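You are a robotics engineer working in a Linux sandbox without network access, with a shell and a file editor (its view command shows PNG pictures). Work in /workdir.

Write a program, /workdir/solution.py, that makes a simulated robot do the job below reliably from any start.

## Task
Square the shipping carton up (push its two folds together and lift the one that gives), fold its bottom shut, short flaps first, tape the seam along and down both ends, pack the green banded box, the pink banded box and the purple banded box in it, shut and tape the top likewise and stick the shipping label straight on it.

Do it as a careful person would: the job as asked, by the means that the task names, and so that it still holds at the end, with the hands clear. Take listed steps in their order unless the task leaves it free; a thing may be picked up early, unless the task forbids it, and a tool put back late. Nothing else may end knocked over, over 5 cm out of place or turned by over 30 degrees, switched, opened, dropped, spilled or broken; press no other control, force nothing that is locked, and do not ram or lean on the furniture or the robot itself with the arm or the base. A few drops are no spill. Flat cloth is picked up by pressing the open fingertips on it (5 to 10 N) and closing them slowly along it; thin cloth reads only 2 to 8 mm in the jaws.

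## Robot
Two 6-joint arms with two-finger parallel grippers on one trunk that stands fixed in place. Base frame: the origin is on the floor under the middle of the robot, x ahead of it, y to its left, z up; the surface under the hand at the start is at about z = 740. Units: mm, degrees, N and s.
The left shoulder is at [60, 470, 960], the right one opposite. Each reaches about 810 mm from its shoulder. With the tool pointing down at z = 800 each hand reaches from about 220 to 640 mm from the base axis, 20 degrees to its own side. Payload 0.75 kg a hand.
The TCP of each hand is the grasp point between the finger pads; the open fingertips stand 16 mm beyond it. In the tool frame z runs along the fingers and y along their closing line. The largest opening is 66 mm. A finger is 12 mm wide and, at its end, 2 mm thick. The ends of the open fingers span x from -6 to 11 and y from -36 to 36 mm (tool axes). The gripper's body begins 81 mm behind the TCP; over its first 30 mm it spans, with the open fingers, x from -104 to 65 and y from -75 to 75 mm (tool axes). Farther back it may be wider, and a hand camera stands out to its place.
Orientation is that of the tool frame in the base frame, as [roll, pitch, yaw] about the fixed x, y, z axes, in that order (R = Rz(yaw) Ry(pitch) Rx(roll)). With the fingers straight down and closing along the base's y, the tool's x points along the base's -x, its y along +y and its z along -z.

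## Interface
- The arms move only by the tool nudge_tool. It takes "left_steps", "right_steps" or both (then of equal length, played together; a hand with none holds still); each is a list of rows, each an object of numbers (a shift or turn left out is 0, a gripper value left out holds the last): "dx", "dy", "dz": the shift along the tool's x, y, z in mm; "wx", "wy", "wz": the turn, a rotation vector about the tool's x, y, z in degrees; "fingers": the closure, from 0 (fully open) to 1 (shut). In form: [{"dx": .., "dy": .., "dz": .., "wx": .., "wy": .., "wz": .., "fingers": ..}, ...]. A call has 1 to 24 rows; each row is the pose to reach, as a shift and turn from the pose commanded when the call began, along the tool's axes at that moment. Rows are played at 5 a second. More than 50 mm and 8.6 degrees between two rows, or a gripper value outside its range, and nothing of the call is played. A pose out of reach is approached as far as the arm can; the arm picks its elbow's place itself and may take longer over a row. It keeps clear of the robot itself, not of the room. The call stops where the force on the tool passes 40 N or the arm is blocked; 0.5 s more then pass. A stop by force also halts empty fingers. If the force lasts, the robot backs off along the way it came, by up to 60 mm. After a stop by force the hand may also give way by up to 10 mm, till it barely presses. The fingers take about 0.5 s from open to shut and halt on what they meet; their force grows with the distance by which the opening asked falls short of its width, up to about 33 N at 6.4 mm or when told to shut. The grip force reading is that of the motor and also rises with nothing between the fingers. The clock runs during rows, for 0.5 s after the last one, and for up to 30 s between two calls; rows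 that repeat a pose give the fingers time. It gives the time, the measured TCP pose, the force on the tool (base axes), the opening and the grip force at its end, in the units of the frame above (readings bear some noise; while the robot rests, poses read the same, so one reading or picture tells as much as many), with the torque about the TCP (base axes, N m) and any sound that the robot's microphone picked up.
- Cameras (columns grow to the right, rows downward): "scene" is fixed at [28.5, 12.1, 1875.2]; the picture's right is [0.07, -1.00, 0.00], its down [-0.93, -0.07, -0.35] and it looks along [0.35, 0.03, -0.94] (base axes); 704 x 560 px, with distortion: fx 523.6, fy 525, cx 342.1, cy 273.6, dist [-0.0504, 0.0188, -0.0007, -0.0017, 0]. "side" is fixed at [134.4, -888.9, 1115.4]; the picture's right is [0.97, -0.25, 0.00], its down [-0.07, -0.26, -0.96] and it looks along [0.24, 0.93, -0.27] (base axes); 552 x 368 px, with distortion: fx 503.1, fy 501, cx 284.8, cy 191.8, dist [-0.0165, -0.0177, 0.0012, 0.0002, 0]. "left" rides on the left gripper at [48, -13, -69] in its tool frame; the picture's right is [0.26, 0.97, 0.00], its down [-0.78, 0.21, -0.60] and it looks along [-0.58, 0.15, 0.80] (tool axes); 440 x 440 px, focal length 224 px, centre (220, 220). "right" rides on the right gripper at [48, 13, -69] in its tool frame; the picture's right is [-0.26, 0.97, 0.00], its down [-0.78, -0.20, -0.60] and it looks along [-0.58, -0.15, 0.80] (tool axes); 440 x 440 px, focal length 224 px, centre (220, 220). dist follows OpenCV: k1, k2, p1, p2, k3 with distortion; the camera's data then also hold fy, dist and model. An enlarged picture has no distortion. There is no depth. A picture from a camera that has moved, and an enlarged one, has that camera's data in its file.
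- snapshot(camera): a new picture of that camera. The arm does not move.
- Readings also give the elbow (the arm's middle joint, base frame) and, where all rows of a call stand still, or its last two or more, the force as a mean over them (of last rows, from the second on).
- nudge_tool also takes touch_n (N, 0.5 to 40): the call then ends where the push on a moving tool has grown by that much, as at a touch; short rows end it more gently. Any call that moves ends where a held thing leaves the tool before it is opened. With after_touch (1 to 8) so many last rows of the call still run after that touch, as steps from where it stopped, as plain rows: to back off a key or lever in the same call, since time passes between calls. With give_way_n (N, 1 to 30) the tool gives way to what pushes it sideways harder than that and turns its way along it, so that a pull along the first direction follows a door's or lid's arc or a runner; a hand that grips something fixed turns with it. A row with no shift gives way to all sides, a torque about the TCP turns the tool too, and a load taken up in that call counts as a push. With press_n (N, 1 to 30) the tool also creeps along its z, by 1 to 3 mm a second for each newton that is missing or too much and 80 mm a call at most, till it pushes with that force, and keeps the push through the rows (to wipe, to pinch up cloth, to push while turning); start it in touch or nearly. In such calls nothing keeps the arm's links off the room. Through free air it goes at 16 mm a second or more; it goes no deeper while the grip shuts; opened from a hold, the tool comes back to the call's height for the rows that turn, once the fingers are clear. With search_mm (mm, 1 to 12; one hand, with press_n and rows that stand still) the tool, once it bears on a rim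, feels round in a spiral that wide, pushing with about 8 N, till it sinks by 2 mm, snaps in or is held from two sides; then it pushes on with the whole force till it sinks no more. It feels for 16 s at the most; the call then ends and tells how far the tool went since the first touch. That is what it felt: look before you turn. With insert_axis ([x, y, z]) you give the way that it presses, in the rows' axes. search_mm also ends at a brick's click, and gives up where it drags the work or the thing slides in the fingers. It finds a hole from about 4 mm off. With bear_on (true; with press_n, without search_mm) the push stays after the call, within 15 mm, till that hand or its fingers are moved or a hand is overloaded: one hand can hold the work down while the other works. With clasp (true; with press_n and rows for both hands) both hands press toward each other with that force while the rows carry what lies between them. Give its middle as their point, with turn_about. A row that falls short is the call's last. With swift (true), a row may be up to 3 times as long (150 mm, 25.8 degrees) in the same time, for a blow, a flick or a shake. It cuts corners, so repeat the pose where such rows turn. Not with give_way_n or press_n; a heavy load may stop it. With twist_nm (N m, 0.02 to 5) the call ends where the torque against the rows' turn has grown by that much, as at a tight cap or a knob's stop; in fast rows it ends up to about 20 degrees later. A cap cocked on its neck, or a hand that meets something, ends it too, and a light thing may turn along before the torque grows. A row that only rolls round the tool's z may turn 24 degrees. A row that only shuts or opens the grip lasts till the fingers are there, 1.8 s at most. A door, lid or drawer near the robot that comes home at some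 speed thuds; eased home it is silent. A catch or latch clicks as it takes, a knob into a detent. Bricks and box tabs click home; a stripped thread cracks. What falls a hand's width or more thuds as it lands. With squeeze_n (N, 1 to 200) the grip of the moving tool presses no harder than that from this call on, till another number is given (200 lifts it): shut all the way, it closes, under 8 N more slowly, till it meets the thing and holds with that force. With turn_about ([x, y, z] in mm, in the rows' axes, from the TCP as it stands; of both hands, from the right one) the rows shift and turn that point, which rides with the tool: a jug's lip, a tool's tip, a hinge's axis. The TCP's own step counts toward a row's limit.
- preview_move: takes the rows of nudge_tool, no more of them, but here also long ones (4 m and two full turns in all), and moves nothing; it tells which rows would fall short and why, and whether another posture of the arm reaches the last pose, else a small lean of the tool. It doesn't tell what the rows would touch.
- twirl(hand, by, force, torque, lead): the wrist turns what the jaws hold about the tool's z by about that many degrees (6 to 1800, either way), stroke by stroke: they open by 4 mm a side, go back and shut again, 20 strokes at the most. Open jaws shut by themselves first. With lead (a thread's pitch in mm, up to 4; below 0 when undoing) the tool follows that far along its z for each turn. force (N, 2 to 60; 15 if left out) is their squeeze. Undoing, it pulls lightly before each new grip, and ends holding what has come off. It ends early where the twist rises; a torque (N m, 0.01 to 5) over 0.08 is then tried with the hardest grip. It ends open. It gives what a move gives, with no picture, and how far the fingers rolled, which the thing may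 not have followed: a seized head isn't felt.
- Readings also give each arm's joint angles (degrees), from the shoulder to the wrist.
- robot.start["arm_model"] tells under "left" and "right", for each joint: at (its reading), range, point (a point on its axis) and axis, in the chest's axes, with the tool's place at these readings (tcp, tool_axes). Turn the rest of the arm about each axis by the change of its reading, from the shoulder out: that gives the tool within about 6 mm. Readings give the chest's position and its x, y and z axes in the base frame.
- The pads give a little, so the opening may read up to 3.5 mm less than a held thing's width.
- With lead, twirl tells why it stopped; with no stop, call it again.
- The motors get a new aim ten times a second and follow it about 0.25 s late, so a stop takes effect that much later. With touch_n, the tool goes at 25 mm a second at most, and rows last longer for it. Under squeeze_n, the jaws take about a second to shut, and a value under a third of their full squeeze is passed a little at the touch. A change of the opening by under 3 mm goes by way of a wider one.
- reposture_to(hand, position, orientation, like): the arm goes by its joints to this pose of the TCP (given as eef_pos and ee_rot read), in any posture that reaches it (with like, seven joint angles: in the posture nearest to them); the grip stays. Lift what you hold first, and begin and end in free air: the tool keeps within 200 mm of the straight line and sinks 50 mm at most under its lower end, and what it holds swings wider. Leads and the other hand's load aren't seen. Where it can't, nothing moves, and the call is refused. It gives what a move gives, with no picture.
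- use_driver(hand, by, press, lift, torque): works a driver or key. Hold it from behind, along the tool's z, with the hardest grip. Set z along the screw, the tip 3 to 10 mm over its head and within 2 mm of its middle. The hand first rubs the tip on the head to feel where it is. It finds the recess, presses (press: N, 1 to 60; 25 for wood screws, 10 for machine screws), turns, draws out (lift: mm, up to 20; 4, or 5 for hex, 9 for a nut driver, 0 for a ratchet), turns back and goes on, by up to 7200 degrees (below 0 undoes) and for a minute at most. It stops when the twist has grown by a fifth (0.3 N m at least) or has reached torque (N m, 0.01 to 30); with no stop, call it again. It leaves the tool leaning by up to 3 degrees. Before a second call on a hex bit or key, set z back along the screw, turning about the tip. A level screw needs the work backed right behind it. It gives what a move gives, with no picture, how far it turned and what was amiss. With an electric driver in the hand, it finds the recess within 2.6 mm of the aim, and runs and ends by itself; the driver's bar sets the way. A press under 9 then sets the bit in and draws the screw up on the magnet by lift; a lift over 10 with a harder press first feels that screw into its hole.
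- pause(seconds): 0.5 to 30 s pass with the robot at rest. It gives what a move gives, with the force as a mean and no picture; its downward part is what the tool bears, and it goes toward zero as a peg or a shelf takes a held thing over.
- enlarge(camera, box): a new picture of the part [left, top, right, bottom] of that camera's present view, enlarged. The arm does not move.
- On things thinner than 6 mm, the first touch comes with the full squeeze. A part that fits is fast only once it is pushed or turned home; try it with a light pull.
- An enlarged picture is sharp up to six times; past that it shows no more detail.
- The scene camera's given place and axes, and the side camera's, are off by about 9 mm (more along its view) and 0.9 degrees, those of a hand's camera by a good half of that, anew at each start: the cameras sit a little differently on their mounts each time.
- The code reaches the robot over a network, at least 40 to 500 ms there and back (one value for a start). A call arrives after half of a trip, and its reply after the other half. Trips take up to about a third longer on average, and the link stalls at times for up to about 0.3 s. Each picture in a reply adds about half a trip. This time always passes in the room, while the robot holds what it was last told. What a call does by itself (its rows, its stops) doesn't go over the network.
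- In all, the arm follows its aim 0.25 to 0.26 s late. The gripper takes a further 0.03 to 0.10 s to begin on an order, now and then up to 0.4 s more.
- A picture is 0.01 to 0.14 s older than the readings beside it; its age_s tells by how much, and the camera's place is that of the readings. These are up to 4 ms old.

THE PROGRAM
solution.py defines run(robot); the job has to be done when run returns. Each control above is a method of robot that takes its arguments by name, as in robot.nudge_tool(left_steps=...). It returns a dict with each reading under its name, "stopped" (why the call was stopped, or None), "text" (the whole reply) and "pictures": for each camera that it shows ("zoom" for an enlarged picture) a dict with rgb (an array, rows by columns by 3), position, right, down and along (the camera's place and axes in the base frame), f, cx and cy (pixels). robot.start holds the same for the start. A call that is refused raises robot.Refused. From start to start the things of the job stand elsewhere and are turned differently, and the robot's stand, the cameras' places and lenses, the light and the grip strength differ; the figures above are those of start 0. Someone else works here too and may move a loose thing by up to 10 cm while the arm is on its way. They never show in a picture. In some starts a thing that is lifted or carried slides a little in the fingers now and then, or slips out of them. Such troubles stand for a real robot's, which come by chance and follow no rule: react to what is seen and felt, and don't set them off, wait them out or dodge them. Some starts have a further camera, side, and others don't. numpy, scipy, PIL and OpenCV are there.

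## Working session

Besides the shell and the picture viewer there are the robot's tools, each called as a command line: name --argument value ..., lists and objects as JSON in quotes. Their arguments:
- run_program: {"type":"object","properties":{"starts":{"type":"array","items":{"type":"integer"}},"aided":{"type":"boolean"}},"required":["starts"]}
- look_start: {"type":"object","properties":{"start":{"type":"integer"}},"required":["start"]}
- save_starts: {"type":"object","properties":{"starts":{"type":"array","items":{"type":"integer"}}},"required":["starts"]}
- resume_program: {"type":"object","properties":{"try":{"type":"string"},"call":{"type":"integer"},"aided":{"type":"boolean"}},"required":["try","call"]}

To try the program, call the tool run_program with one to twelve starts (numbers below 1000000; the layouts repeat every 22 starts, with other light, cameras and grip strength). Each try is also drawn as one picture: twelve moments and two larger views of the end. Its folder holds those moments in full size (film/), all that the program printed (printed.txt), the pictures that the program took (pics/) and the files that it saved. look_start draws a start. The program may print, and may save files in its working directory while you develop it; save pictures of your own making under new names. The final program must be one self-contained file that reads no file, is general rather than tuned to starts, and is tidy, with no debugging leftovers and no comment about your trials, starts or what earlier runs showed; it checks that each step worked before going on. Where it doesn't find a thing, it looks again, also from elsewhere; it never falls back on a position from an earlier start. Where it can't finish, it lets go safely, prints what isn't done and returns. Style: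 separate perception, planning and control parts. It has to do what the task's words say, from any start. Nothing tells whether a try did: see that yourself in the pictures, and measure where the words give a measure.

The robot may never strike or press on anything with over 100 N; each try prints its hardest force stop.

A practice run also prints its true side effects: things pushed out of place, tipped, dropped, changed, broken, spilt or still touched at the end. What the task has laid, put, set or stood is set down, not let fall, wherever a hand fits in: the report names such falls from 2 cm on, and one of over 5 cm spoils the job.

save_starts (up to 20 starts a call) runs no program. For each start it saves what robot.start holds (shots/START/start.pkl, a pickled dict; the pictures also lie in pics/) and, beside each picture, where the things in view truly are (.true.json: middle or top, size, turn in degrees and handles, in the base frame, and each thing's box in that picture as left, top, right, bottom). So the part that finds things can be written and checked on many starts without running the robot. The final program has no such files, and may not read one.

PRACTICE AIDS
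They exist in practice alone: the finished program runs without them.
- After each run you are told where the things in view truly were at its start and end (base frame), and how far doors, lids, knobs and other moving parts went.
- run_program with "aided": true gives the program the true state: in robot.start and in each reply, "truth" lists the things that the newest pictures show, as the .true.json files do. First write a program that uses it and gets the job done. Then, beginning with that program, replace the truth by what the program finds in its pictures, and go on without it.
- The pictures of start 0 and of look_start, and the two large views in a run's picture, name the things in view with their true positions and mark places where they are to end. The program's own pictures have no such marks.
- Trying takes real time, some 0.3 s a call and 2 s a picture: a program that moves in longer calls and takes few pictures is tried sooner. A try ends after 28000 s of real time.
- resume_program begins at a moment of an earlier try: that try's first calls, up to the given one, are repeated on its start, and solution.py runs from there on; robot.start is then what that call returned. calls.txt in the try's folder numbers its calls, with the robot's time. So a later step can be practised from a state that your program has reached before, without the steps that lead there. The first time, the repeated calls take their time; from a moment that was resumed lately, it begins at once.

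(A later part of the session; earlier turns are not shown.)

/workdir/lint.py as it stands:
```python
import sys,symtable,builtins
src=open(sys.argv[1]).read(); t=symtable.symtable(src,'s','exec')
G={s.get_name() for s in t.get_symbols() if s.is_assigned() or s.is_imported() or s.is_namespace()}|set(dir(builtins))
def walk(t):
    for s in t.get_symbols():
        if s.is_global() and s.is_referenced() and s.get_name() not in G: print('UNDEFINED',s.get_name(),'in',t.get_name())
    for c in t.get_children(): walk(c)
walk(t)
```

View /workdir/tmp/v.png

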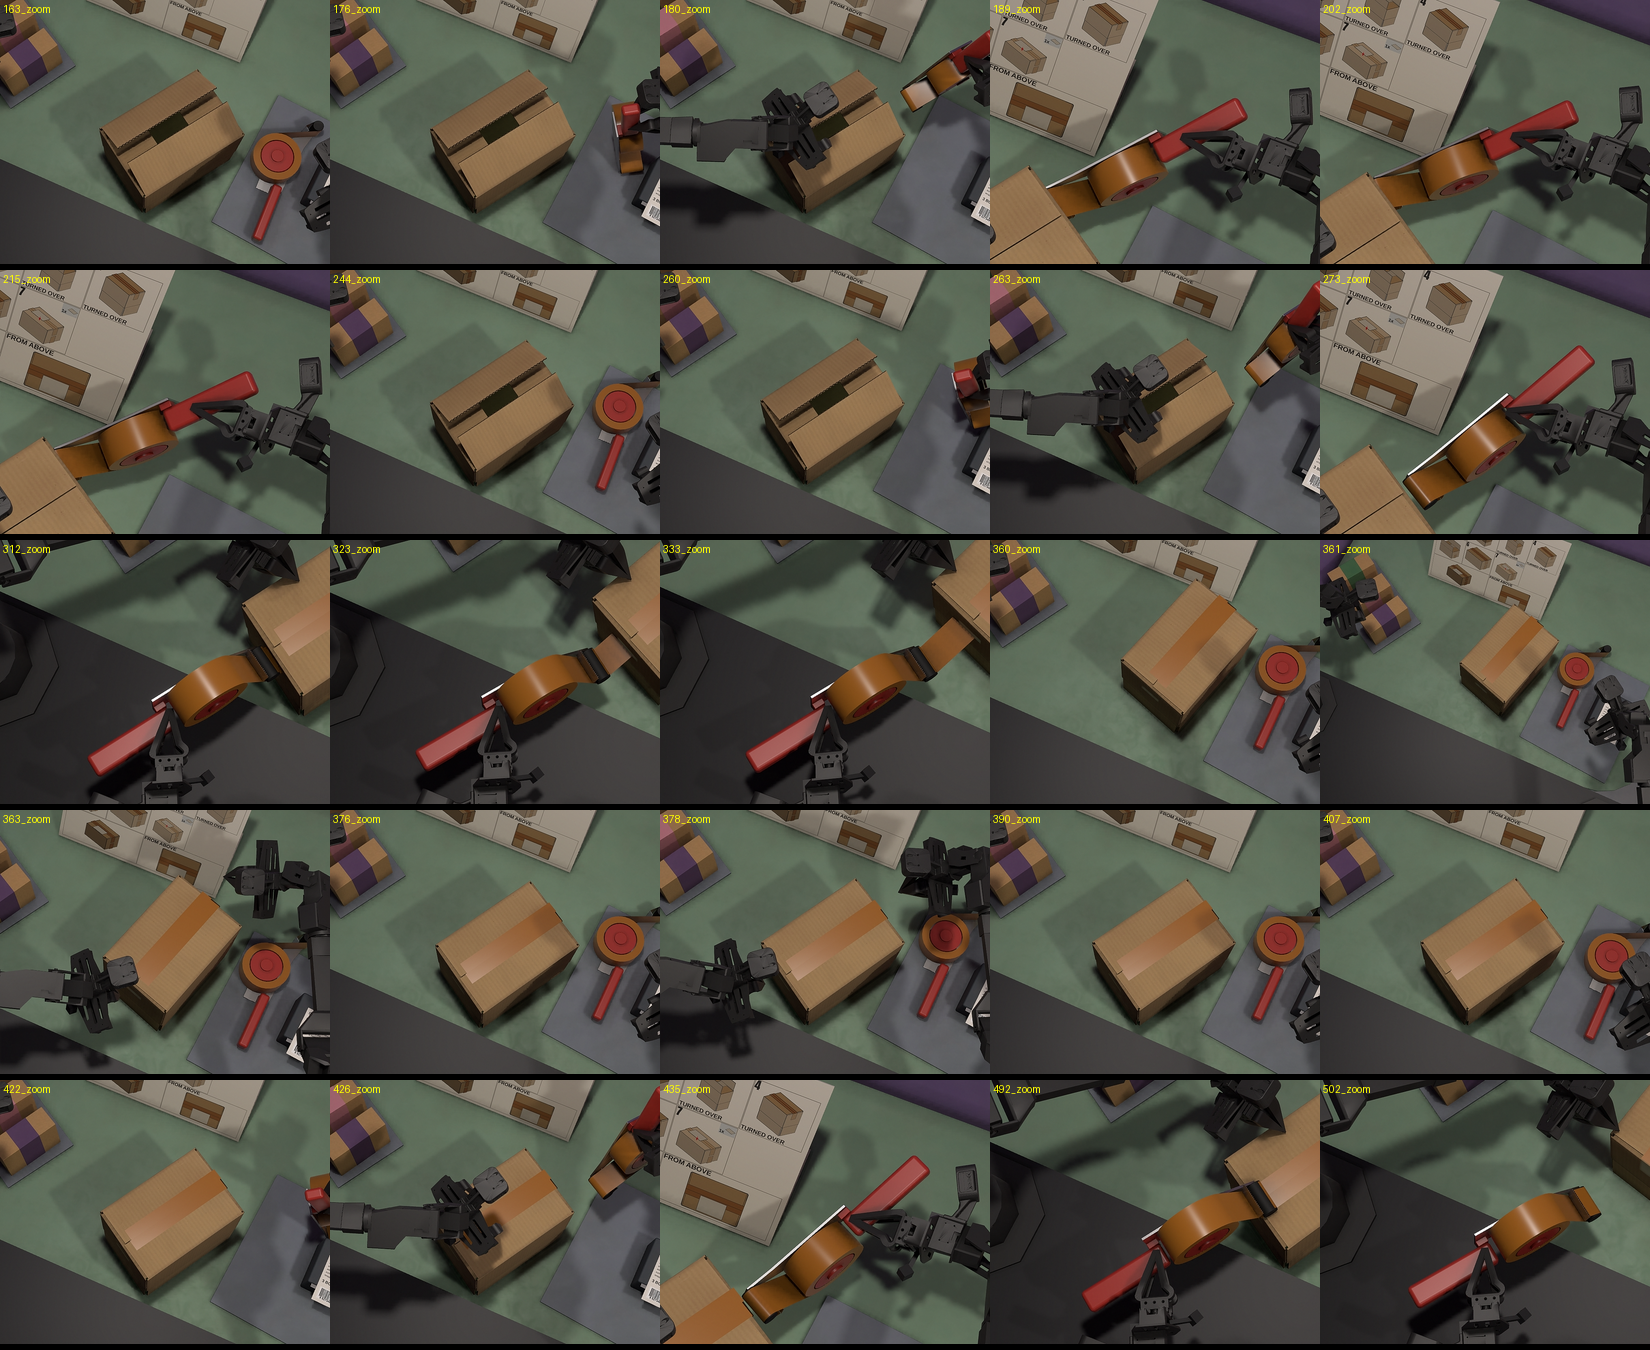

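```bash
cd /workdir && cat mk.sh final.sh sm.sh lg.sh; cat exp/g2.py; cat exp/dbg.py | head -120; cat tmp/gs.py
```

```text
#!/bin/bash
# mk.sh "exp files" ["stages"] [run-dir-glob stage]... : several checkpoints may be embedded
cd /workdir; cat src/[a-y]_*.py exp/dbg.py $(for e in $1; do echo exp/$e.py; done) > solution.py
[ -n "$2" ] && echo "STAGES='$2'" >> solution.py
echo "RESUME=[]" >> solution.py; shift; shift
while [ -n "$1" ]; do for f in $(ls runs/$1*/ck_$2.txt); do echo "RESUME+=['$(cut -d' ' -f2 $f)']" >> solution.py; echo resume $(dirname $f) call $(cut -d' ' -f1 $f); done; shift; shift; done
python3 lint.py solution.py
#!/bin/bash
cd /workdir; cat src/[a-y]_*.py | grep -v "^ *log(" > solution.py; python3 lint.py solution.py
python3 - <<'P'
import ast,re,collections
src=open('solution.py').read(); T=ast.parse(src)
words=collections.Counter(re.findall(r'\w+',src))
for n in ast.walk(T):
    if isinstance(n,(ast.FunctionDef,ast.ClassDef)) and words[n.name]<2 and not n.name.startswith('__'): print('unused def',n.name)
    if isinstance(n,ast.FunctionDef):
        st={x.id for x in ast.walk(n) if isinstance(x,ast.Name) and isinstance(x.ctx,ast.Store)}|{a.arg for a in n.args.args}
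        ld={x.id for x in ast.walk(n) if isinstance(x,ast.Name) and isinstance(x.ctx,ast.Load)}
        for v in st-ld-{'_','self'}: print('unused',v,'in',n.name)
    if isinstance(n,ast.Attribute) and isinstance(n.ctx,ast.Store) and words[n.attr]<2: print('unused attr',n.attr)
for n in T.body:
    if isinstance(n,ast.Assign):
        for x in ast.walk(n.targets[0]):
            if isinstance(x,ast.Name) and words[x.id]<2: print('unused const',x.id)
print(len(src.split('\n')),'lines; longest',max(map(len,src.split('\n'))), 'over 125:',sum(len(l)>125 for l in src.split('\n')))
print(re.findall(r'.*(?:truth|open\(|pickle|log\(\'|debug).*',src))
P
#!/bin/bash
# sm.sh run-glob : compact summary
for d in runs/$1; do echo "-- $d"; grep ">>" $d/log.txt | sed 's/^>> *//; s/np.float64//g; s/\(\.[0-9][0-9]\)[0-9]\{3,\}/\1/g; s/  */ /g; s/\[ /[/g' | awk '/^====/{st=$2; next} /TROUBLE|SETBACK|!!|NOTE|^label|^packed|rise .*(18|20) /{printf "%s: %s\n", st, substr($0,1,110)}' | grep -v "${2:-XXXX}"; done
#!/bin/bash
# lg.sh run-glob [from-pattern] [to-pattern] [all] : key lines (or all) of runs' logs
for d in runs/$1; do echo "-- $d"; sed -n "/${2:-====}/,/${3:-XXXX}/p" $d/log.txt | grep "${4:->>}" | sed 's/^>> *//; s/ q .*//; s/ w6[56]\..//; s/np.float64//g; s/\(\.[0-9]\)[0-9]\{3,\}/\1/g; s/  */ /g' | cut -c1-170; done

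def gun_truth(job, what):
    r = job.motion.robot
    G = job.right.pose @ job.gun_grip.inverse(); P = job.face.pose
    job.eyes.scene(G @ vec(0, 0, 29), 190)
    pickle.dump((what, G.p, G.R, P.p, P.R), open('gun_%03d.pkl' % r.n, 'wb'))
    if 'red tape gun' not in r.fresh: return
    K, _ = true_box(r.T)
    K = level(*K.p, heading(P.R[:, 0]) + wrap(heading(K.R[:, 0]) - heading(P.R[:, 0]), 180)).inverse()
    g = r.T.get('red tape gun')
    c, h = K @ vec(*g['centre']), K @ vec(*g['handles'][0])
    log('>> GUN', what, 'c %.1f h %.1f roller %.1f' % (c[1], h[1], c[1] + 1.45 * (c[1] - h[1])), 'est', *[(P.inverse() @ (G @ p))[1].round(1) for p in (vec(0, 0, 29), vec(-93, -20, 29), ROLLER)], 'yaw %.0f' % (g['yaw'] + heading(K.R[:, 0])), 'tilt', g['tilt'])
_lay = Job.lay_tape
def lay_tape(self, face, start, end, out=None):
    if out is None:
        self.face = face; self.roll(face.roller(start, 15)); self.motion.settle(["right"], 2.5, 3); gun_truth(self, 'air%d' % face.side)
    out = _lay(self, face, start, end, out)
    gun_truth(self, 'on%d_%d' % (face.side, end))
    return out
Job.lay_tape = lay_tape

# ---- debugging aids (never in the final program)
import pickle, json, time, base64, io
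np.set_printoptions(precision=1, suppress=True, linewidth=250)
_L = []
def log(*a):
    if not _L: _L.append(open('log.txt', 'w', buffering=1))
    print(*a, file=_L[0])
class Spy:
    def __init__(s, robot):
        s.r = robot; s.start = robot.start; s.Refused = robot.Refused; s.T = {}; s.fresh = set(); s.n = 0; s.pic=None
        s.cams = dict(robot.start.get('pictures', {})); s.note(robot.start)
    def note(s, r):
        if r.get('pictures'): s.fresh=set()
        for x in r.get('truth') or []:
            n = x['name'].replace('shipping ', '').replace('carton ', ''); s.T[n] = x; s.fresh.add(n)
        for k, c in r.get('pictures', {}).items(): s.cams[k] = s.pic = c
        return r
    def __getattr__(s, k):
        f = getattr(s.r, k)
        def g(**kw):
            s.n += 1
            return s.note(f(**kw))
        return g
_play = Motion.play
def play(self, rows, free):
    want = {h: rows[h][-1].pose for h in rows}
    ok = _play(self, rows, free)
    for h in rows:
        a = self.arms[h]; t = want[h] @ vec(0, 0, TIP)
        log('  #%d t%.0f %s tip' % (self.robot.n, self.reply['time'], h[0]), *t.round().astype(int), 'err', *(a.tip - t).round(1), 'r%.1f' % a.pose.gap(want[h])[1], 'F', *a.force.round().astype(int), 'w%.1f' % a.width, 'q', *a.angles.round().astype(int))
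    extra = [l[:170] for l in self.reply['text'].split('\n') if not l.startswith(('time', 'left_', 'right_', 'chest', 'right joints', 'left joints', 'truth', 'stops so far'))]
    if extra: log('     !!' if ok and 'heard' in extra[0] else '>>   !! #%d'%self.robot.n, extra)
    return ok
Motion.play = play
def true_box(T):
    th=[v['now'] if 'back' not in k else 180-v['now'] for k,v in T.items() if k.endswith('wall')]; th=np.mean(th) if th else 90
    u=vec(-cos(th),sin(th),0); A=vec(120,0,0)-82.5*u; B=A-[240,0,0]
    W={'front':((A+B)/2,-Y),'back':((A+B)/2+165*u,Y),'left':(A+82.5*u,vec(sin(th),cos(th),0)),'right':(B+82.5*u,-vec(sin(th),cos(th),0))}
    a,b=[],[]
    for w,(c,n) in W.items():
        k='carton' if w=='front' else w+' wall'
        if k in T: a.append(c+1.75*n); b.append(T[k]['centre'])
        for e,s in (('top',1),('bottom',-1)):
            k='%s %s flap'%(w,e)
            if k in T:
                f=T[k]['now']; h=64.5 if w in('front','back') else 60.7
                a.append(c+s*h*Z+42*(s*Z*cos(f)-n*sin(f))+1.75*n); b.append(T[k]['centre'])
    if len(a)<4: return None,th
    a,b=np.array(a),np.array(b); R=Rotation.align_vectors(b-b.mean(0),a-a.mean(0))[0].as_matrix(); return Pose(b.mean(0)-R@a.mean(0),R),th
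def tell(r):
    T={k:r.T[k] for k in r.fresh}; K,th=true_box(T); o=[]
    if K is not None: o+=[K.p,'az %.1f'%heading(K.R[:,0]),'up',(K.R[:,2]*100).round().astype(int),'th %.0f'%th,' '.join('%s=%.0f'%(k[:2]+k.split()[1][0].upper(),v['now']) for k,v in sorted(T.items(),key=lambda kv:kv[0].split()[1:2]+[kv[0]]) if 'flap' in k and abs(v['now'])>2)]
    return o
def _keep(f):
    def g(self,*a):
        v=f(self,*a); r=self.motion.robot; p=dict(r.pic); p['rgb']=cv2.imencode('.png',p['rgb'])[1]
        pickle.dump(dict(stage=NOW[0],kind=f.__name__,args=a,pic=p,cam=(v.camera.p,v.camera.R),hidden=cv2.imencode('.png',v.hidden)[1],T={k:r.T[k] for k in r.fresh},
            arms={h:(x.angles,x.offset,x.width,x.pose.p,x.pose.R) for h,x in self.motion.arms.items()},mounts={h:(x.p,x.R) for h,x in self.mounts.items()}),open('view_%03d.pkl'%r.n,'wb'))
        if f.__name__=='scene' and r.fresh: log('>>     #%d true'%r.n,*tell(r))
        return v
    return g
Eyes.scene=_keep(Eyes.scene); Eyes.hand=_keep(Eyes.hand); NOW=['']
class Pk(pickle.Pickler):
    def persistent_id(s,o):
        if isinstance(o,Spy): return ('spy',0)
        if isinstance(o,View): return ('View',dict(o.__dict__,logs=None,hidden=o.hidden.shape))
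        if not isinstance(o,type) and type(o).__name__ in globals() and globals()[type(o).__name__] is type(o) and type(o) is not Rotation: return (type(o).__name__,o.__dict__)
def dumps(o):
    b=io.BytesIO(); Pk(b).dump(o); return base64.b64encode(b.getvalue()).decode()
class Unp(pickle.Unpickler):
    def persistent_load(s,i):
        o=object.__new__(globals()[i[0]]); o.__dict__.update(i[1])
        if i[0]=='View': o.hidden=np.zeros(o.hidden,np.uint8)
        return o
def restore(r):
    name,n,arms,eyes,rest=min((Unp(io.BytesIO(base64.b64decode(c))).load() for c in RESUME),key=lambda c:sum(np.abs(c[2][h]['reading'].p-r.start[h+'_eef_pos']).sum() for h in HANDS)); r.n=n
    job=object.__new__(Job); m=job.motion=Motion(r); job.left,job.right=m.left,m.right; job.eyes=object.__new__(Eyes); job.eyes.motion=m
    job.eyes.__dict__.update(eyes); job.__dict__.update(rest)
    if job.carton.roll: job.carton=SLEEVE
    for h in HANDS: m.arms[h].__dict__.update(arms[h])
    return job,name
def last(job):
    pose=job.find_carton(); job.eyes.scene(pose.p,170)
    job.motion.travel(left=pose@tip_at((160,20,70),aim(190,60))); job.eyes.hand("left"); job.rest()
    job.motion.travel(right=pose@tip_at((-170,30,90),aim(-40,70))); job.eyes.hand("right"); job.rest()
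def stages(job): return dict(zip(ALL.split(),[s for _,s in job.steps()]+[lambda:last(job)]))
def run(robot):
    r=Spy(robot); todo=(STAGES or ALL).split()
    if RESUME: job,name=restore(r); todo=todo[todo.index(name)+1:]
    else: job=Job(r)
    for f in todo:
        log('>> ====',f,'#%d'%r.n,'t%.0f'%job.motion.reply['time']); NOW[0]=f
        e=job.persist(stages(job).get(f) or (lambda:globals()[f](job)),TRIES)
        if e: log('>> TROUBLE',e); print('TROUBLE in',f,e); break
        open('ck_%s.txt'%f,'w').write('%d %s'%(r.n,dumps((f,r.n,{h:a.__dict__ for h,a in job.motion.arms.items()},{k:v for k,v in job.eyes.__dict__.items() if k!='motion'},{k:v for k,v in job.__dict__.items() if k not in('motion','eyes','left','right')}))))
ALL='calibrate stock square stand bottom seal flip green pink purple top seal2 label last'
STAGES=''; TRIES=3
import re,glob,sys
for f in sorted(glob.glob('/workdir/runs/%s/log.txt'%sys.argv[1])):
    row=[];snd=[]
    for l in open(f):
        m=re.match(r'>> GUN (\S+) c (\S+) h (\S+) roller (\S+) est (\S+) (\S+) (\S+)',l)
        if m: row.append('%3.0f/%-3.0f'%(float(m[4]),float(m[7])))
        m=re.match(r'>> tape .* (\w*)$',l)
        if m: snd.append(m[1] or '-')
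        if l.startswith('>> ====') and row: print(f[14:25],*row,*snd); row=[];snd=[]
    if row: print(f[14:25],*row,*snd)
```

```bash
cd /workdir && cat src/d_planning.py
```

```text
# ---------------------------------------------------------------------------
# Planning: where the hands go
# ---------------------------------------------------------------------------
class Stop:
    """A waypoint: a pose, a finger closure, and a push (N) that the point `at` (tool frame) is to exert there."""

    def __init__(self, pose, fingers=None, push=(0, 0, 0), at=(0, 0, TIP)):
        self.pose, self.fingers, self.push, self.at = pose, fingers, np.array(push, float), np.array(at, float)

    def toward(self, other, t):
        return Stop(self.pose.toward(other.pose, t), other.fingers, self.push + (other.push - self.push) * t, other.at)

    def shifted(self, d):
        return Stop(self.pose.shifted(d), self.fingers, self.push, self.at)


SIDE = {"left": 1.0, "right": -1.0}
REST = {h: tip_at((320, s * 320, 1080), aim(-s * 50, 70)) for h, s in SIDE.items()}       # beside the carton
TUCKED = {h: tip_at((150, s * 190, 1010), aim(-s * 72, 85)) for h, s in SIDE.items()}     # out of the scene camera's way
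# Where each thing is looked for first: the middle of a stretch of table, and how far the stretch reaches
STRETCHES = {"green": (vec(490, 440, 0), 220), "pink": (vec(490, 440, 0), 220), "purple": (vec(490, 440, 0), 220),
             "gun": (vec(440, -270, 8), 175), "label": (vec(440, -410, 0), 175)}
# The tool's azimuth, pitch and roll, and the camera's distance, for the views that calibrate each arm
CALIBRATION_VIEWS = {
    "left": ((-100, 30, -150, 340), (-80, 30, 180, 340), (-160, 105, -150, 270), (0, 60, -60, 340),
             (20, 30, 180, 340), (-20, 30, 180, 340), (100, 105, -90, 270), (-120, 75, -30, 270)),
    "right": ((120, 60, 60, 340), (80, 60, -90, 340), (0, 45, 150, 270), (20, 30, 180, 340),
              (0, 30, 180, 340), (-160, 105, 180, 270), (100, 45, 180, 270), (80, 30, 180, 340))}


def looking_at(point, R, mount, distance):
    """The TCP pose with these axes whose camera has the point a little above its picture's middle."""
    return Pose(point - R @ (mount @ (unit((0, -0.25, 1)) * distance)), R)


def closure(width):
    return 1 - width / 66.0


def eased(hand, pose):
    """A pose, leant toward the shoulder about the fingertips as far as it takes to leave the elbow bent."""
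    axis = unit(np.cross(pose.p - SHOULDER[hand], Z))
    for lean in range(0, 40, 2):
        leant = pose.turned(from_rotvec(axis * lean), pose @ (Z * TIP))
        if np.linalg.norm(leant @ (Z * -WRIST) - SHOULDER[hand]) < 575:
            break
    return leant


def touch(frame, point, normal, R, force=0.0, width=0.0):
    """The shut fingertips, or one of the open ones, pressing on a point of a face (all given in a frame)."""
    contact = vec(4.5, width / 2 + 1 if width else 0, TIP)
    clear = np.abs(R.T @ normal) @ vec(6.5, 1 if width else 2, 0)
    return Stop(frame @ Pose(point + normal * clear - R @ contact, R), closure(width), -frame.R @ normal * force, contact)


def flap_spot(out, angle, reach, side, gap=0.0):
    """A point of an upper flap's outer face and its normal; `out` points from the carton's middle to the flap's wall."""
    half, hinge = (HALF_LENGTH, SHORT_HINGE) if out[0] else (HALF_WIDTH, LONG_HINGE)
    normal = out * cos(angle) + Z * sin(angle)
    along = Z * cos(angle) - out * sin(angle)
    return out * (half + CARD / 2) + Z * hinge + along * reach + normal * (CARD / 2 + gap) + np.cross(Z, out) * side, normal


# -- Squaring
FLAT_HEIGHTS = {"left": 10.4, "right": 13.4}            # of the flat carton's upper face, above the table
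TABLE_FRICTION = 0.4


def on_flat(place, force=0.0, lift=0.0):
    """Both fingertips on the flat carton at an (x, y, azimuth)."""
    frame = level(place[0], place[1], TABLE, place[2])
    return tuple(touch(frame, vec(s * 125, 0, FLAT_HEIGHTS[h] + lift), Z, rot_z(-place[2]) @ aim(-s * 90, 75), force)
                 for h, s in SIDE.items())


FLAT_RIM = np.vstack([block(np.linspace(-204, 204, 25), (-149, 149), (TABLE,)),
                      block((-204, 204), np.linspace(-149, 149, 19), (TABLE,))])


def flat_room(places, round_it):
    """How far the flat carton stays from the things round it, at each of these (x, y, azimuth)."""
    rims = np.array([level(x, y, 0, azimuth) @ FLAT_RIM for x, y, azimuth in places])
    return np.min([thing.distance(rims) for thing in round_it], axis=0)


def dragging(start, end, round_it, force):
    """Pairs of waypoints that slide the flat carton past the things round it, against the table's friction."""
    def route(via):
        return np.vstack([np.linspace(start[:3], via, 5), np.linspace(via, end, 5)[1:]])

    def merit(places):
        length = np.linalg.norm(np.diff(places, axis=0) * (1, 1, 2.5), axis=1).sum()
        return np.minimum(flat_room(places, round_it), 8).sum() - 0.05 * length
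    vias = (start[:3] + end) / 2 + block(range(-40, 41, 20), range(-40, 41, 20), (-12, -6, 0, 6, 12))
    pairs = [on_flat(place, force) for place in max(map(route, vias), key=merit)]
    for before, after in zip(pairs, pairs[1:]):
        for a, b in zip(before, after):
            way = b.pose.p - a.pose.p
            b.push += TABLE_FRICTION * force * way / (np.linalg.norm(way) + 1)
    return pairs[1:]


class Squaring:
    """The fingertips at the two folds of a flat carton, `aside` toward the robot from their middles.

    Lengths run from the middle of the wall that stays down.
    """

    LEFT_FOLD, RIGHT_FOLD = 126.0, -287.0
    END = vec(378, -10, 90)             # where the carton is slid to while it opens
    PARTED, SQUARE = 25.0, 80.0         # shears from which the carton counts as open, and as square
    HEIGHTS = {"left": TABLE + 3.5, "right": TABLE + 8.3}

    def __init__(self, place, aside):
        self.frame = level(place[0], place[1], 0, place[2]) @ Pose(X * HALF_WIDTH * cos(place[3]))
        self.end = level(*self.END[:2], 0, self.END[2]) if place[3] < self.PARTED else self.frame
        self.aside = aside

    def finger(self, hand, along, height, pitch, push=(0, 0), slid=0.0):
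        frame = self.frame.toward(self.end, slid)
        pose = frame @ tip_at((along, self.aside, height), aim(90 + 90 * SIDE[hand], pitch))
        return Stop(pose, 1, frame.R @ vec(push[0], 0, push[1]))

    def at_folds(self, heights, out=0.0, force=0.0, rise=0.0):
        """Pushing the folds together, the right one raised by `rise`."""
        span = np.sqrt((self.LEFT_FOLD - self.RIGHT_FOLD) ** 2 - (rise + 7 * (rise > 0)) ** 2)
        pitch = np.interp(rise, (0, 20, 45, 70), (75, 72, 66, 64))
        return (self.finger("left", self.LEFT_FOLD + out, heights["left"], 90, (-force, 0)),
                self.finger("right", self.LEFT_FOLD - span - out, heights["right"] + rise, pitch, (force, 0)))

    def beside_folds(self, force):
        """Pressing on the table just outside the folds."""
        return (self.finger("left", self.LEFT_FOLD + 8, TABLE + 1.2, 90, (0, -force)),
                self.finger("right", self.RIGHT_FOLD - 8, TABLE + 3.3, 75, (0, -force)))

    def opened(self, angle, force, out=0.0):
        """The walls at this angle to each other; past square the carton rolls over its right lower edge."""
        slid = np.interp(angle, (35, 62), (0, 1))
        reach = np.interp(angle, (60, 85), (165, 153))
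        left_pitch, right_pitch = np.interp(angle, (40, 75), (88, 46)), np.interp(angle, (30, 88), (64, 60))
        roll = max(0, angle - 92)
        wall = angle - roll
        edge = vec(-HALF_LENGTH, TABLE + 4)
        above = 11 * cos(left_pitch) + np.interp(angle, (40, 62), (-2, 1.5))
        left = edge + 2 * HALF_LENGTH * vec(cos(roll), sin(roll)) + (4 + out, above + out)
        off = 4 * vec(sin(wall), cos(wall)) if reach < 160 else vec(3, 0)
        right = edge + reach * vec(-cos(wall), sin(wall)) - off - (out, 0)
        push = unit(right - left) * force
        return self.finger("left", *left, left_pitch, push, slid), self.finger("right", *right, right_pitch, -push, slid)


def skin(solids):
    """Corners of the solids and points between them."""
    return np.vstack([(solid[:, None] + solid[None]).reshape(-1, 3) / 2 for solid in solids])


def squaring_place(round_it):
    """The flat carton's place and the hands' `aside` that leave most room, near the middle between the arms."""
    hand = np.unique(skin(hand_solids(0)).round(), axis=0)
    tall = [thing for thing in round_it if thing.high[2] > BOARDS]
    places = block(range(358, 419, 10), range(0, 71, 5), range(78, 103, 3))
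    frames = [level(x, y, 0, azimuth) for x, y, azimuth in places]
    offside = 0.03 * np.hypot(places[:, 0] - 378, places[:, 1] - 30) + 0.1 * abs(places[:, 2] - 90)
    levers = np.array([max((frame.inverse() @ shoulder)[1] for shoulder in SHOULDER.values()) for frame in frames])
    beside_carton = flat_room(places, round_it) + 2

    def room(points, things):
        points = np.array([frame @ points for frame in frames])
        return np.min([thing.distance(points) for thing in things], axis=0)

    def merit(aside):
        plan = Squaring((0, 0, 0, FLAT_SHEAR), aside)
        left, right = (stop.pose @ hand for stop in plan.at_folds(plan.HEIGHTS, out=9))
        fingertip = right[right[:, 2] < BOARDS + 6] - Z * 50
        rooms = [room(left, tall) + 6, room(right, tall) + 4, room(fingertip, round_it) + 8, beside_carton]
        tightest = np.min(rooms, axis=0)
        # The waists are the softest joints, so the line of the push has to pass near both shoulders
        return np.minimum(tightest, 16) - offside - 0.2 * np.maximum(levers - aside - 345, 0) - 0.02 * abs(aside - 20)
    asides = (0, 20, 40)
    merits = np.array([merit(aside) for aside in asides])
    which, where = np.unravel_index(merits.argmax(), merits.shape)
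    return places[where], asides[which]


# -- Moving the carton between the hands
FOLDING_PLACE, PACKING_PLACE, TAPING_PLACE = vec(368, 20, 90), vec(360, 95, 90), vec(355, -28, 147)
TURNING_PLACE, TURNED_PLACE = vec(375, 25, 90), vec(365, 10, 90)
END_WALL = HALF_LENGTH + CARD + 1


def carrying(pose, force=0.0, out=0.0, lift=0.0):
    """The shut fingertips on the short walls of the standing carton, so high that the hands pass over open flaps."""
    turn = (heading(pose.R[:, 0]), (90, 148))
    axes = {"left": aim(np.interp(*turn, (-90, -52)), 58), "right": aim(np.interp(*turn, (90, 113)), 53)}
    return tuple(Stop(eased(h, tip_at(pose @ vec(s * (END_WALL + out), 0, 42 + lift), axes[h])),
                      1, -s * force * pose.R[:, 0]) for h, s in SIDE.items())


def round_flaps(carton, place, width, lift=0.0):
    """Each hand round the top of a short flap of the standing sleeve, which shears at a touch if it is not held so."""
    pose, R, stops = carton.pose(place), aim(-90, np.interp(place[0], (420, 470), (72, 62))), []
    for hand, s in SIDE.items():
        wall = pose @ level(s * HALF_LENGTH, 0, SHORT_HINGE + FLAP + lift, 90 - place[3])
        grip = wall @ Pose((s * CARD / 2, 15, -12), R)
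        stops.append(Stop(eased(hand, grip) if lift > 40 else grip, closure(width)))
    return tuple(stops)


class Turn:
    """A way to turn the carton about its length, with spread fingers on a spot of each short wall.

    The stages tell the angle turned, the height of the carton's middle and the hands' pitch about their fingertips.
    """

    def __init__(self, roll, spot, fingers, stages):
        self.roll, self.spot, self.fingers, self.stages = roll, spot, fingers, stages

    def hands(self, pose, stage, force=0.0, out=0.0, lift=0.0):
        """`pose` is the level frame at the carton's middle."""
        angle, _, pitch = self.stages[stage]
        frame = pose.shifted(Z * lift) @ Pose(R=rot_x(angle))
        return tuple(Stop(frame @ tip_at((s * (END_WALL + out), *self.spot), rot_x(self.roll) @ aim(90 + 90 * s, pitch)),
                          self.fingers, -s * force * pose.R[:, 0]) for s in SIDE.values())

    def path(self, start, end, force):
        poses = [start.toward(end, (angle / self.stages[-1][0]) ** 2) for angle, _, _ in self.stages]
        return [self.hands(pose, k, force, lift=self.stages[k][1] - pose.p[2]) for k, pose in enumerate(poses)]


# The open sleeve shears at a touch, so the fingers that stand it up are spread across it as well as along it
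STAND_UP = Turn(45, (20, 25), 0.1, ((0, 840, 45), (15, 876, 40), (30, 904, 25), (60, 928, -8), (90, 903, -30)))
TURN_OVER = Turn(180, (0, -12), 0.45, ((0, 914, -43), (-10, 935, -40), (-45, 935, -25), (-90, 935, 0), (-135, 935, 25),
                                       (-150, 935, 31), (-170, 870, 38), (-180, 826, 43)))


# -- Folding
def on_short_flaps(pose, angle, force=0.0, gap=0.0, reach=None):
    """Both hands from the robot's side on the short flaps; they follow them well into the empty carton."""
    reach = reach or np.interp(angle, (30, 60, 135), (60, 50, 32))
    R, spread = aim(-90, np.interp(angle, (30, 100), (65, 80))), np.interp(angle, (95, 135), (8, 0))
    return tuple(touch(pose, *flap_spot(s * X, angle, reach, -s * 8, gap), rot_y(s * spread) @ R, force)
                 for s in SIDE.values())


def on_far_flap(pose, angle, force=0.0, gap=0.0):
    return touch(pose, *flap_spot(-Y, angle, 64, 42, gap), aim(165, 35), force)


def on_near_flap(pose, angle, force=0.0, gap=0.0):
    """On the empty carton it is right opposite the other hand, as the carton would spin between them otherwise."""
    side, R = (35, aim(-50, 62)) if pose.p[2] < TABLE + FLAP else (-42, aim(-35, 45))
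    return touch(pose, *flap_spot(Y, angle, 64, side, gap), R, force)


def on_long_flaps(pose, angle, force=0.0, gap=0.0):
    return on_far_flap(pose, angle, force, gap), on_near_flap(pose, angle, force, gap)


def on_left_flap(pose, angle, force=0.0, gap=0.0, roll=0.0, width=66.0, side_force=0.0):
    """One finger of the open left hand on the short flap; rolled, the other finger draws the near long flap in."""
    reach = np.interp(angle, (30, 90), (46, 36))
    stop = touch(pose, *flap_spot(X, angle, reach, 42, gap), aim(180, 30, -roll), force, width)
    return Stop(stop.pose, stop.fingers, stop.push - pose.R @ Y * side_force, stop.at)


def on_right_flap(pose, angle, force=0.0, gap=0.0):
    return touch(pose, *flap_spot(-X, angle, 46, 25, gap), aim(0, 30), force)


# -- Taping
GUN_GRIP = Pose((-45, -20.5, 26), aim(0, 58, 180))      # the TCP in the gun's frame
GUN_WEIGHT, GUN_CENTRE = 2.6, vec(20, -12, 29)
ON_END, ON_TOP = HALF_LENGTH + CARD + ROLLER_RADIUS, LID + ROLLER_RADIUS     # where the roller's axle runs


def gun_frame(place):
    return level(place[0], place[1], BOARDS, place[2])


def raising_gun(gun, grip, clear=0.0):
    """TCP poses that stand the lying gun up on its nose, and one in the air from which it reaches the carton."""
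    gun = gun.turned(rot_z(min(0, 10 - heading(gun.R[:, 0]))), gun.p)       # keeps the wrist from going straight
    gun = gun.shifted(X * max(0, 392 - gun.p[0]))                           # and the hand off the robot's plate
    nose, azimuth = gun @ NOSE, heading(gun.R[:, 0])

    def held(pitch, yaw, at):
        R = rot_z(yaw) @ rot_y(pitch)
        return Pose(at - R @ NOSE, R) @ grip
    pivot = [held(60 * t, azimuth - (azimuth + 15) * t * t, nose + X * (470 - nose[0]) * t + Z * clear * min(1, 3 * t))
             for t in np.linspace(0, 1, 7)]
    return pivot, held(70, -60, vec(460, nose[1] + 10, BOARDS + 64))


def rolling(pose, grip, x, z, lean, y=0.0):
    """The gun over the carton's seam with its roller at (x, z), the handle leaning back by `lean`."""
    forward_axis = -(sin(lean) * X + cos(lean) * Z)
    R = np.c_[forward_axis, np.cross(Y, forward_axis), Y]
    return Stop(pose @ Pose(vec(x, y, z) - R @ ROLLER, R) @ grip, at=grip.inverse() @ ROLLER)


class Face:
    """The tape's track on the first end wall (side -1), the lid (0) or the last end wall (1).

    The gun stands as square to it as the table and the robot's plate allow, lest it pry the fingers open.
    """

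    def __init__(self, pose, grip, side):
        self.pose, self.grip, self.side = pose, grip, side
        self.normal = pose.R @ (X * side if side else Z)
        self.forces = (5.5, 6.3, 7.0) if side else (10.0, 12.0, 14.0)       # the tape takes from about 4 N on
        self.aside, self.swerve = 0.0, 0.0      # where the roller is wanted, and how far the pressing arm misses that

    def roller(self, along, out=0.0, force=0.0, under_way=False):
        """The roller at a height on a wall or at a length on the lid, `out` from where the face should be."""
        push = -self.normal * force + self.pose.R @ X * force * 0.08 * (under_way and not self.side)     # against its drag
        y = self.aside - self.swerve * (force > 0)
        if self.side:
            lean = -62.0 if self.side < 0 else np.interp(self.pose.p[2] + along, (815, 865), (68, 81))
            stop = rolling(self.pose, self.grip, self.side * ON_END, along, lean, y)
        else:
            stop = rolling(self.pose, self.grip, along, ON_TOP, np.interp(along, (-55, 112), (-3, 18)), y)
        return Stop(stop.pose.shifted(self.normal * out), None, push, stop.at)

    def steer(self, error):
        """Take note of how far the pressing roller is from where it was sent."""
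        self.swerve = np.clip(error @ self.pose.R @ Y, -12, 12)


def viewing_ends(pose):
    """Each hand's camera facing an end of the carton."""
    return {"left": pose @ tip_at((175, 0, 75), aim(180, 60)), "right": pose @ tip_at((-165, 20, 75), aim(-20, 60))}


def astride_seam(pose, height, force=0.0):
    """The open left hand with one finger on each long flap."""
    return Stop(pose @ tip_at((30, 0, LID + 2 + height), aim(180, 55)), 0, -Z * force)


def beside_seam(pose, height, force=0.0):
    return Stop(pose @ tip_at((30, -58, LID + 3 + height), aim(115, 40)), 1, -Z * force)


# -- Packing
BOX_WEIGHT = 2.0
BOX_GRIP = Pose((14, 0, 100), aim(0, 74))       # the TCP in a box's frame
OVER_THE_TABLE = vec(380, 340, 1080)            # the TCP between the boxes and the carton, with a box above the flaps
SLOTS = {"green": -1, "pink": 1, "purple": 0}   # along the carton: the two outer boxes go in first


def box_frame(place):
    """A box's frame, with x the way along it that points away from the left shoulder."""
    outward = heading(place[:2] - SHOULDER["left"][:2])
    return level(place[0], place[1], BOARDS, outward + wrap(place[2] - outward, 180))


def box_grasp(box):
    """The TCP on a standing box; the hand leans a little where the arm would be stretched or near the wall."""
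    def strain(pose):
        reach = np.linalg.norm(pose @ (Z * -WRIST) - SHOULDER["left"])
        return max(reach - 585, 0) + max((pose @ np.vstack(hand_solids(66)))[:, 1].max() - 618, 0)
    poses = [box @ Pose(BOX_GRIP.p, rot_x(lean) @ BOX_GRIP.R) for lean in sorted(range(-8, 9), key=abs)]
    return min(poses, key=strain)


def over_box(place, height):
    return eased("left", box_grasp(box_frame(place)).shifted(Z * height))


def slot_frame(slot, tilt=0.0):
    return level((84 if tilt else 70) * slot, 0, 2 * CARD - LID, -90)


def in_slot(pose, grip, slot, height, dip=0.0, back=0.0, tilt=15.0):
    """A box above its slot. It dips its far corner to pass the flaps, and tilts its foot toward the carton's end."""
    box = Pose((back, 0, height)).turned(rot_y(-dip), vec(back - BOX[0] / 2, 0, height))
    box = box.turned(rot_x(slot * tilt), vec(0, -BOX[1] / 2 * slot, height))
    return pose @ slot_frame(slot, tilt) @ box @ grip


# -- Labelling
LABEL_PLACE = Pose((0, 42, LID))                # on the near long flap, its long side along the seam


def label_frame(place):
    return level(place[0], place[1], FEEDER_TOP, place[2])


def pinching(frame, x, z, pitch, width, slide=(0, 0, 0)):
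    """The fingers, one above the other, at a point over a label's middle line; askew, to spare the wrist's range.

    `slide` tells how far the label is off along and across in them, and how far it is turned.
    """
    R = aim(0, 0, 90) @ rot_y(-20)
    pinch = Pose((x, 0, z), rot_y(pitch)) @ level(*slide[:2], 0, slide[2]).inverse()
    return Stop(frame @ pinch @ Pose(-R @ vec(4.5, 0, TIP), R), closure(width))


def dabbing(frame, x, height, force=0.0):
    """The half-open left hand on the label."""
    return Stop(touch(frame, vec(x, 0, height), Z, aim(165, 60)).pose, 0.45, -Z * force)
```

```bash
cd /workdir && ./mk.sh g2 "calibrate stock square stand bottom seal"
```

```text
(no output)
```

run_program --starts '[101]' --aided true

```text
start 101: the program ran to its end; ended at 556 s after 236 calls; force stops 2, the hardest at 40 N; side effects: none; picture: runs/076_start101/film.png
truly, at the start (base frame, mm): shipping carton middle [430.0, 100.0, 742.0], turned -100.0 degrees; green banded box middle [518.0, 539.0, 800.0], turned 147.0 degrees; shipping carton inside top [373.0, 110.0, 826.0], turned -100.0 degrees; pink banded box middle [468.0, 453.0, 800.0], turned 149.0 degrees; purple banded box middle [417.0, 366.0, 800.0], turned 151.0 degrees; shipping label middle [390.0, -401.0, 821.0], turned -96.0 degrees; shipping carton back bottom flap middle [296.0, -44.0, 752.0], turned to 0.0 degrees (shut 90.0, open 0.0); shipping carton back wall middle [401.0, -62.0, 752.0], turned to 178.0 degrees (shut 90.0, open 0.0); shipping carton front bottom flap middle [326.0, 119.0, 742.0], turned to 0.0 degrees (shut 90.0, open 0.0); shipping carton left bottom flap middle [336.0, 155.0, 749.0], turned to 0.0 degrees (shut 90.0, open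 0.0); shipping carton left wall middle [437.0, 137.0, 749.0], turned to 2.0 degrees (shut 90.0, open 0.0); goods board middle [468.0, 453.0, 743.0], turned 149.0 degrees; shipping carton back top flap middle [506.0, -81.0, 752.0], turned to 0.0 degrees (shut 90.0, open 0.0); shipping carton front top flap middle [535.0, 81.0, 742.0], turned to 0.0 degrees (shut 90.0, open 0.0); red tape gun middle [403.0, -259.0, 775.0], turned -1.0 degrees; shipping carton left top flap middle [538.0, 119.0, 749.0], turned to 0.0 degrees (shut 90.0, open 0.0)
truly, at the end (base frame, mm): shipping carton middle [319.0, -102.0, 888.0], turned -33.0 degrees; green banded box middle [518.0, 539.0, 800.0], turned 147.0 degrees; shipping carton inside top [365.0, -32.0, 947.0], turned -33.0 degrees; pink banded box middle [468.0, 453.0, 800.0], turned 149.0 degrees; purple banded box middle [417.0, 366.0, 800.0], turned 151.0 degrees; shipping label middle [390.0, -401.0, 821.0], turned -96.0 degrees; shipping carton front bottom flap middle [342.0, -67.0, 952.0], turned to 90.2 degrees (shut 90.0, open 0.0); shipping carton right bottom flap middle [428.0, -75.0, 948.0], turned to 91.2 degrees (shut 90.0, open 0.0); label feeder middle [416.0, -404.0, 783.0], turned -96.0 degrees; shipping carton right wall middle [464.0, -96.0, 888.0], turned to 92.2 degrees (shut 90.0, open 0.0); red tape gun middle [407.0, -254.0, 775.0], turned 0.0 degrees; shipping carton left bottom flap middle [296.0, 16.0, 945.0], turned to 95.5 degrees (shut 90.0, open 0.0); shipping carton back bottom flap middle [383.0, 7.0, 952.0], turned to 90.3 degrees (shut 90.0, open 0.0); shipping carton left wall middle [260.0, 37.0, 888.0], turned to 92.2 degrees (shut 90.0, open 0.0); tape gun board middle [412.0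, -333.0, 743.0], turned -96.0 degrees; shipping carton back wall middle [406.0, 43.0, 888.0], turned to 87.8 degrees (shut 90.0, open 0.0)
truly, parts that move: shipping carton back bottom flap turns from 90 (shut) to 0 (open) degrees: 0 at the start, -1.5 to 90.4 on the way, 90.3 at the end; shipping carton back wall turns from 90 (shut) to 0 (open) degrees: 178 at the start, 45 to 178 on the way, 87.8 at the end; shipping carton front bottom flap turns from 90 (shut) to 0 (open) degrees: 0 at the start, -1.5 to 90.4 on the way, 90.2 at the end; shipping carton left bottom flap turns from 90 (shut) to 0 (open) degrees: 0 at the start, 0 to 156.8 on the way, 95.5 at the end; shipping carton left wall turns from 90 (shut) to 0 (open) degrees: 2 at the start, 2 to 135 on the way, 92.2 at the end; shipping carton back top flap turns from 90 (shut) to 0 (open) degrees: 0 at the start, -0.2 to 3.2 on the way, 1.4 at the end; shipping carton front top flap turns from 90 (shut) to 0 (open) degrees: 0 at the start, -0.2 to 2 on the way, -0.1 at the end; shipping carton left top flap turns from 90 (shut) to 0 (open) degrees: 0 at the start, 0 to 0 on the way, 0 at the end
```

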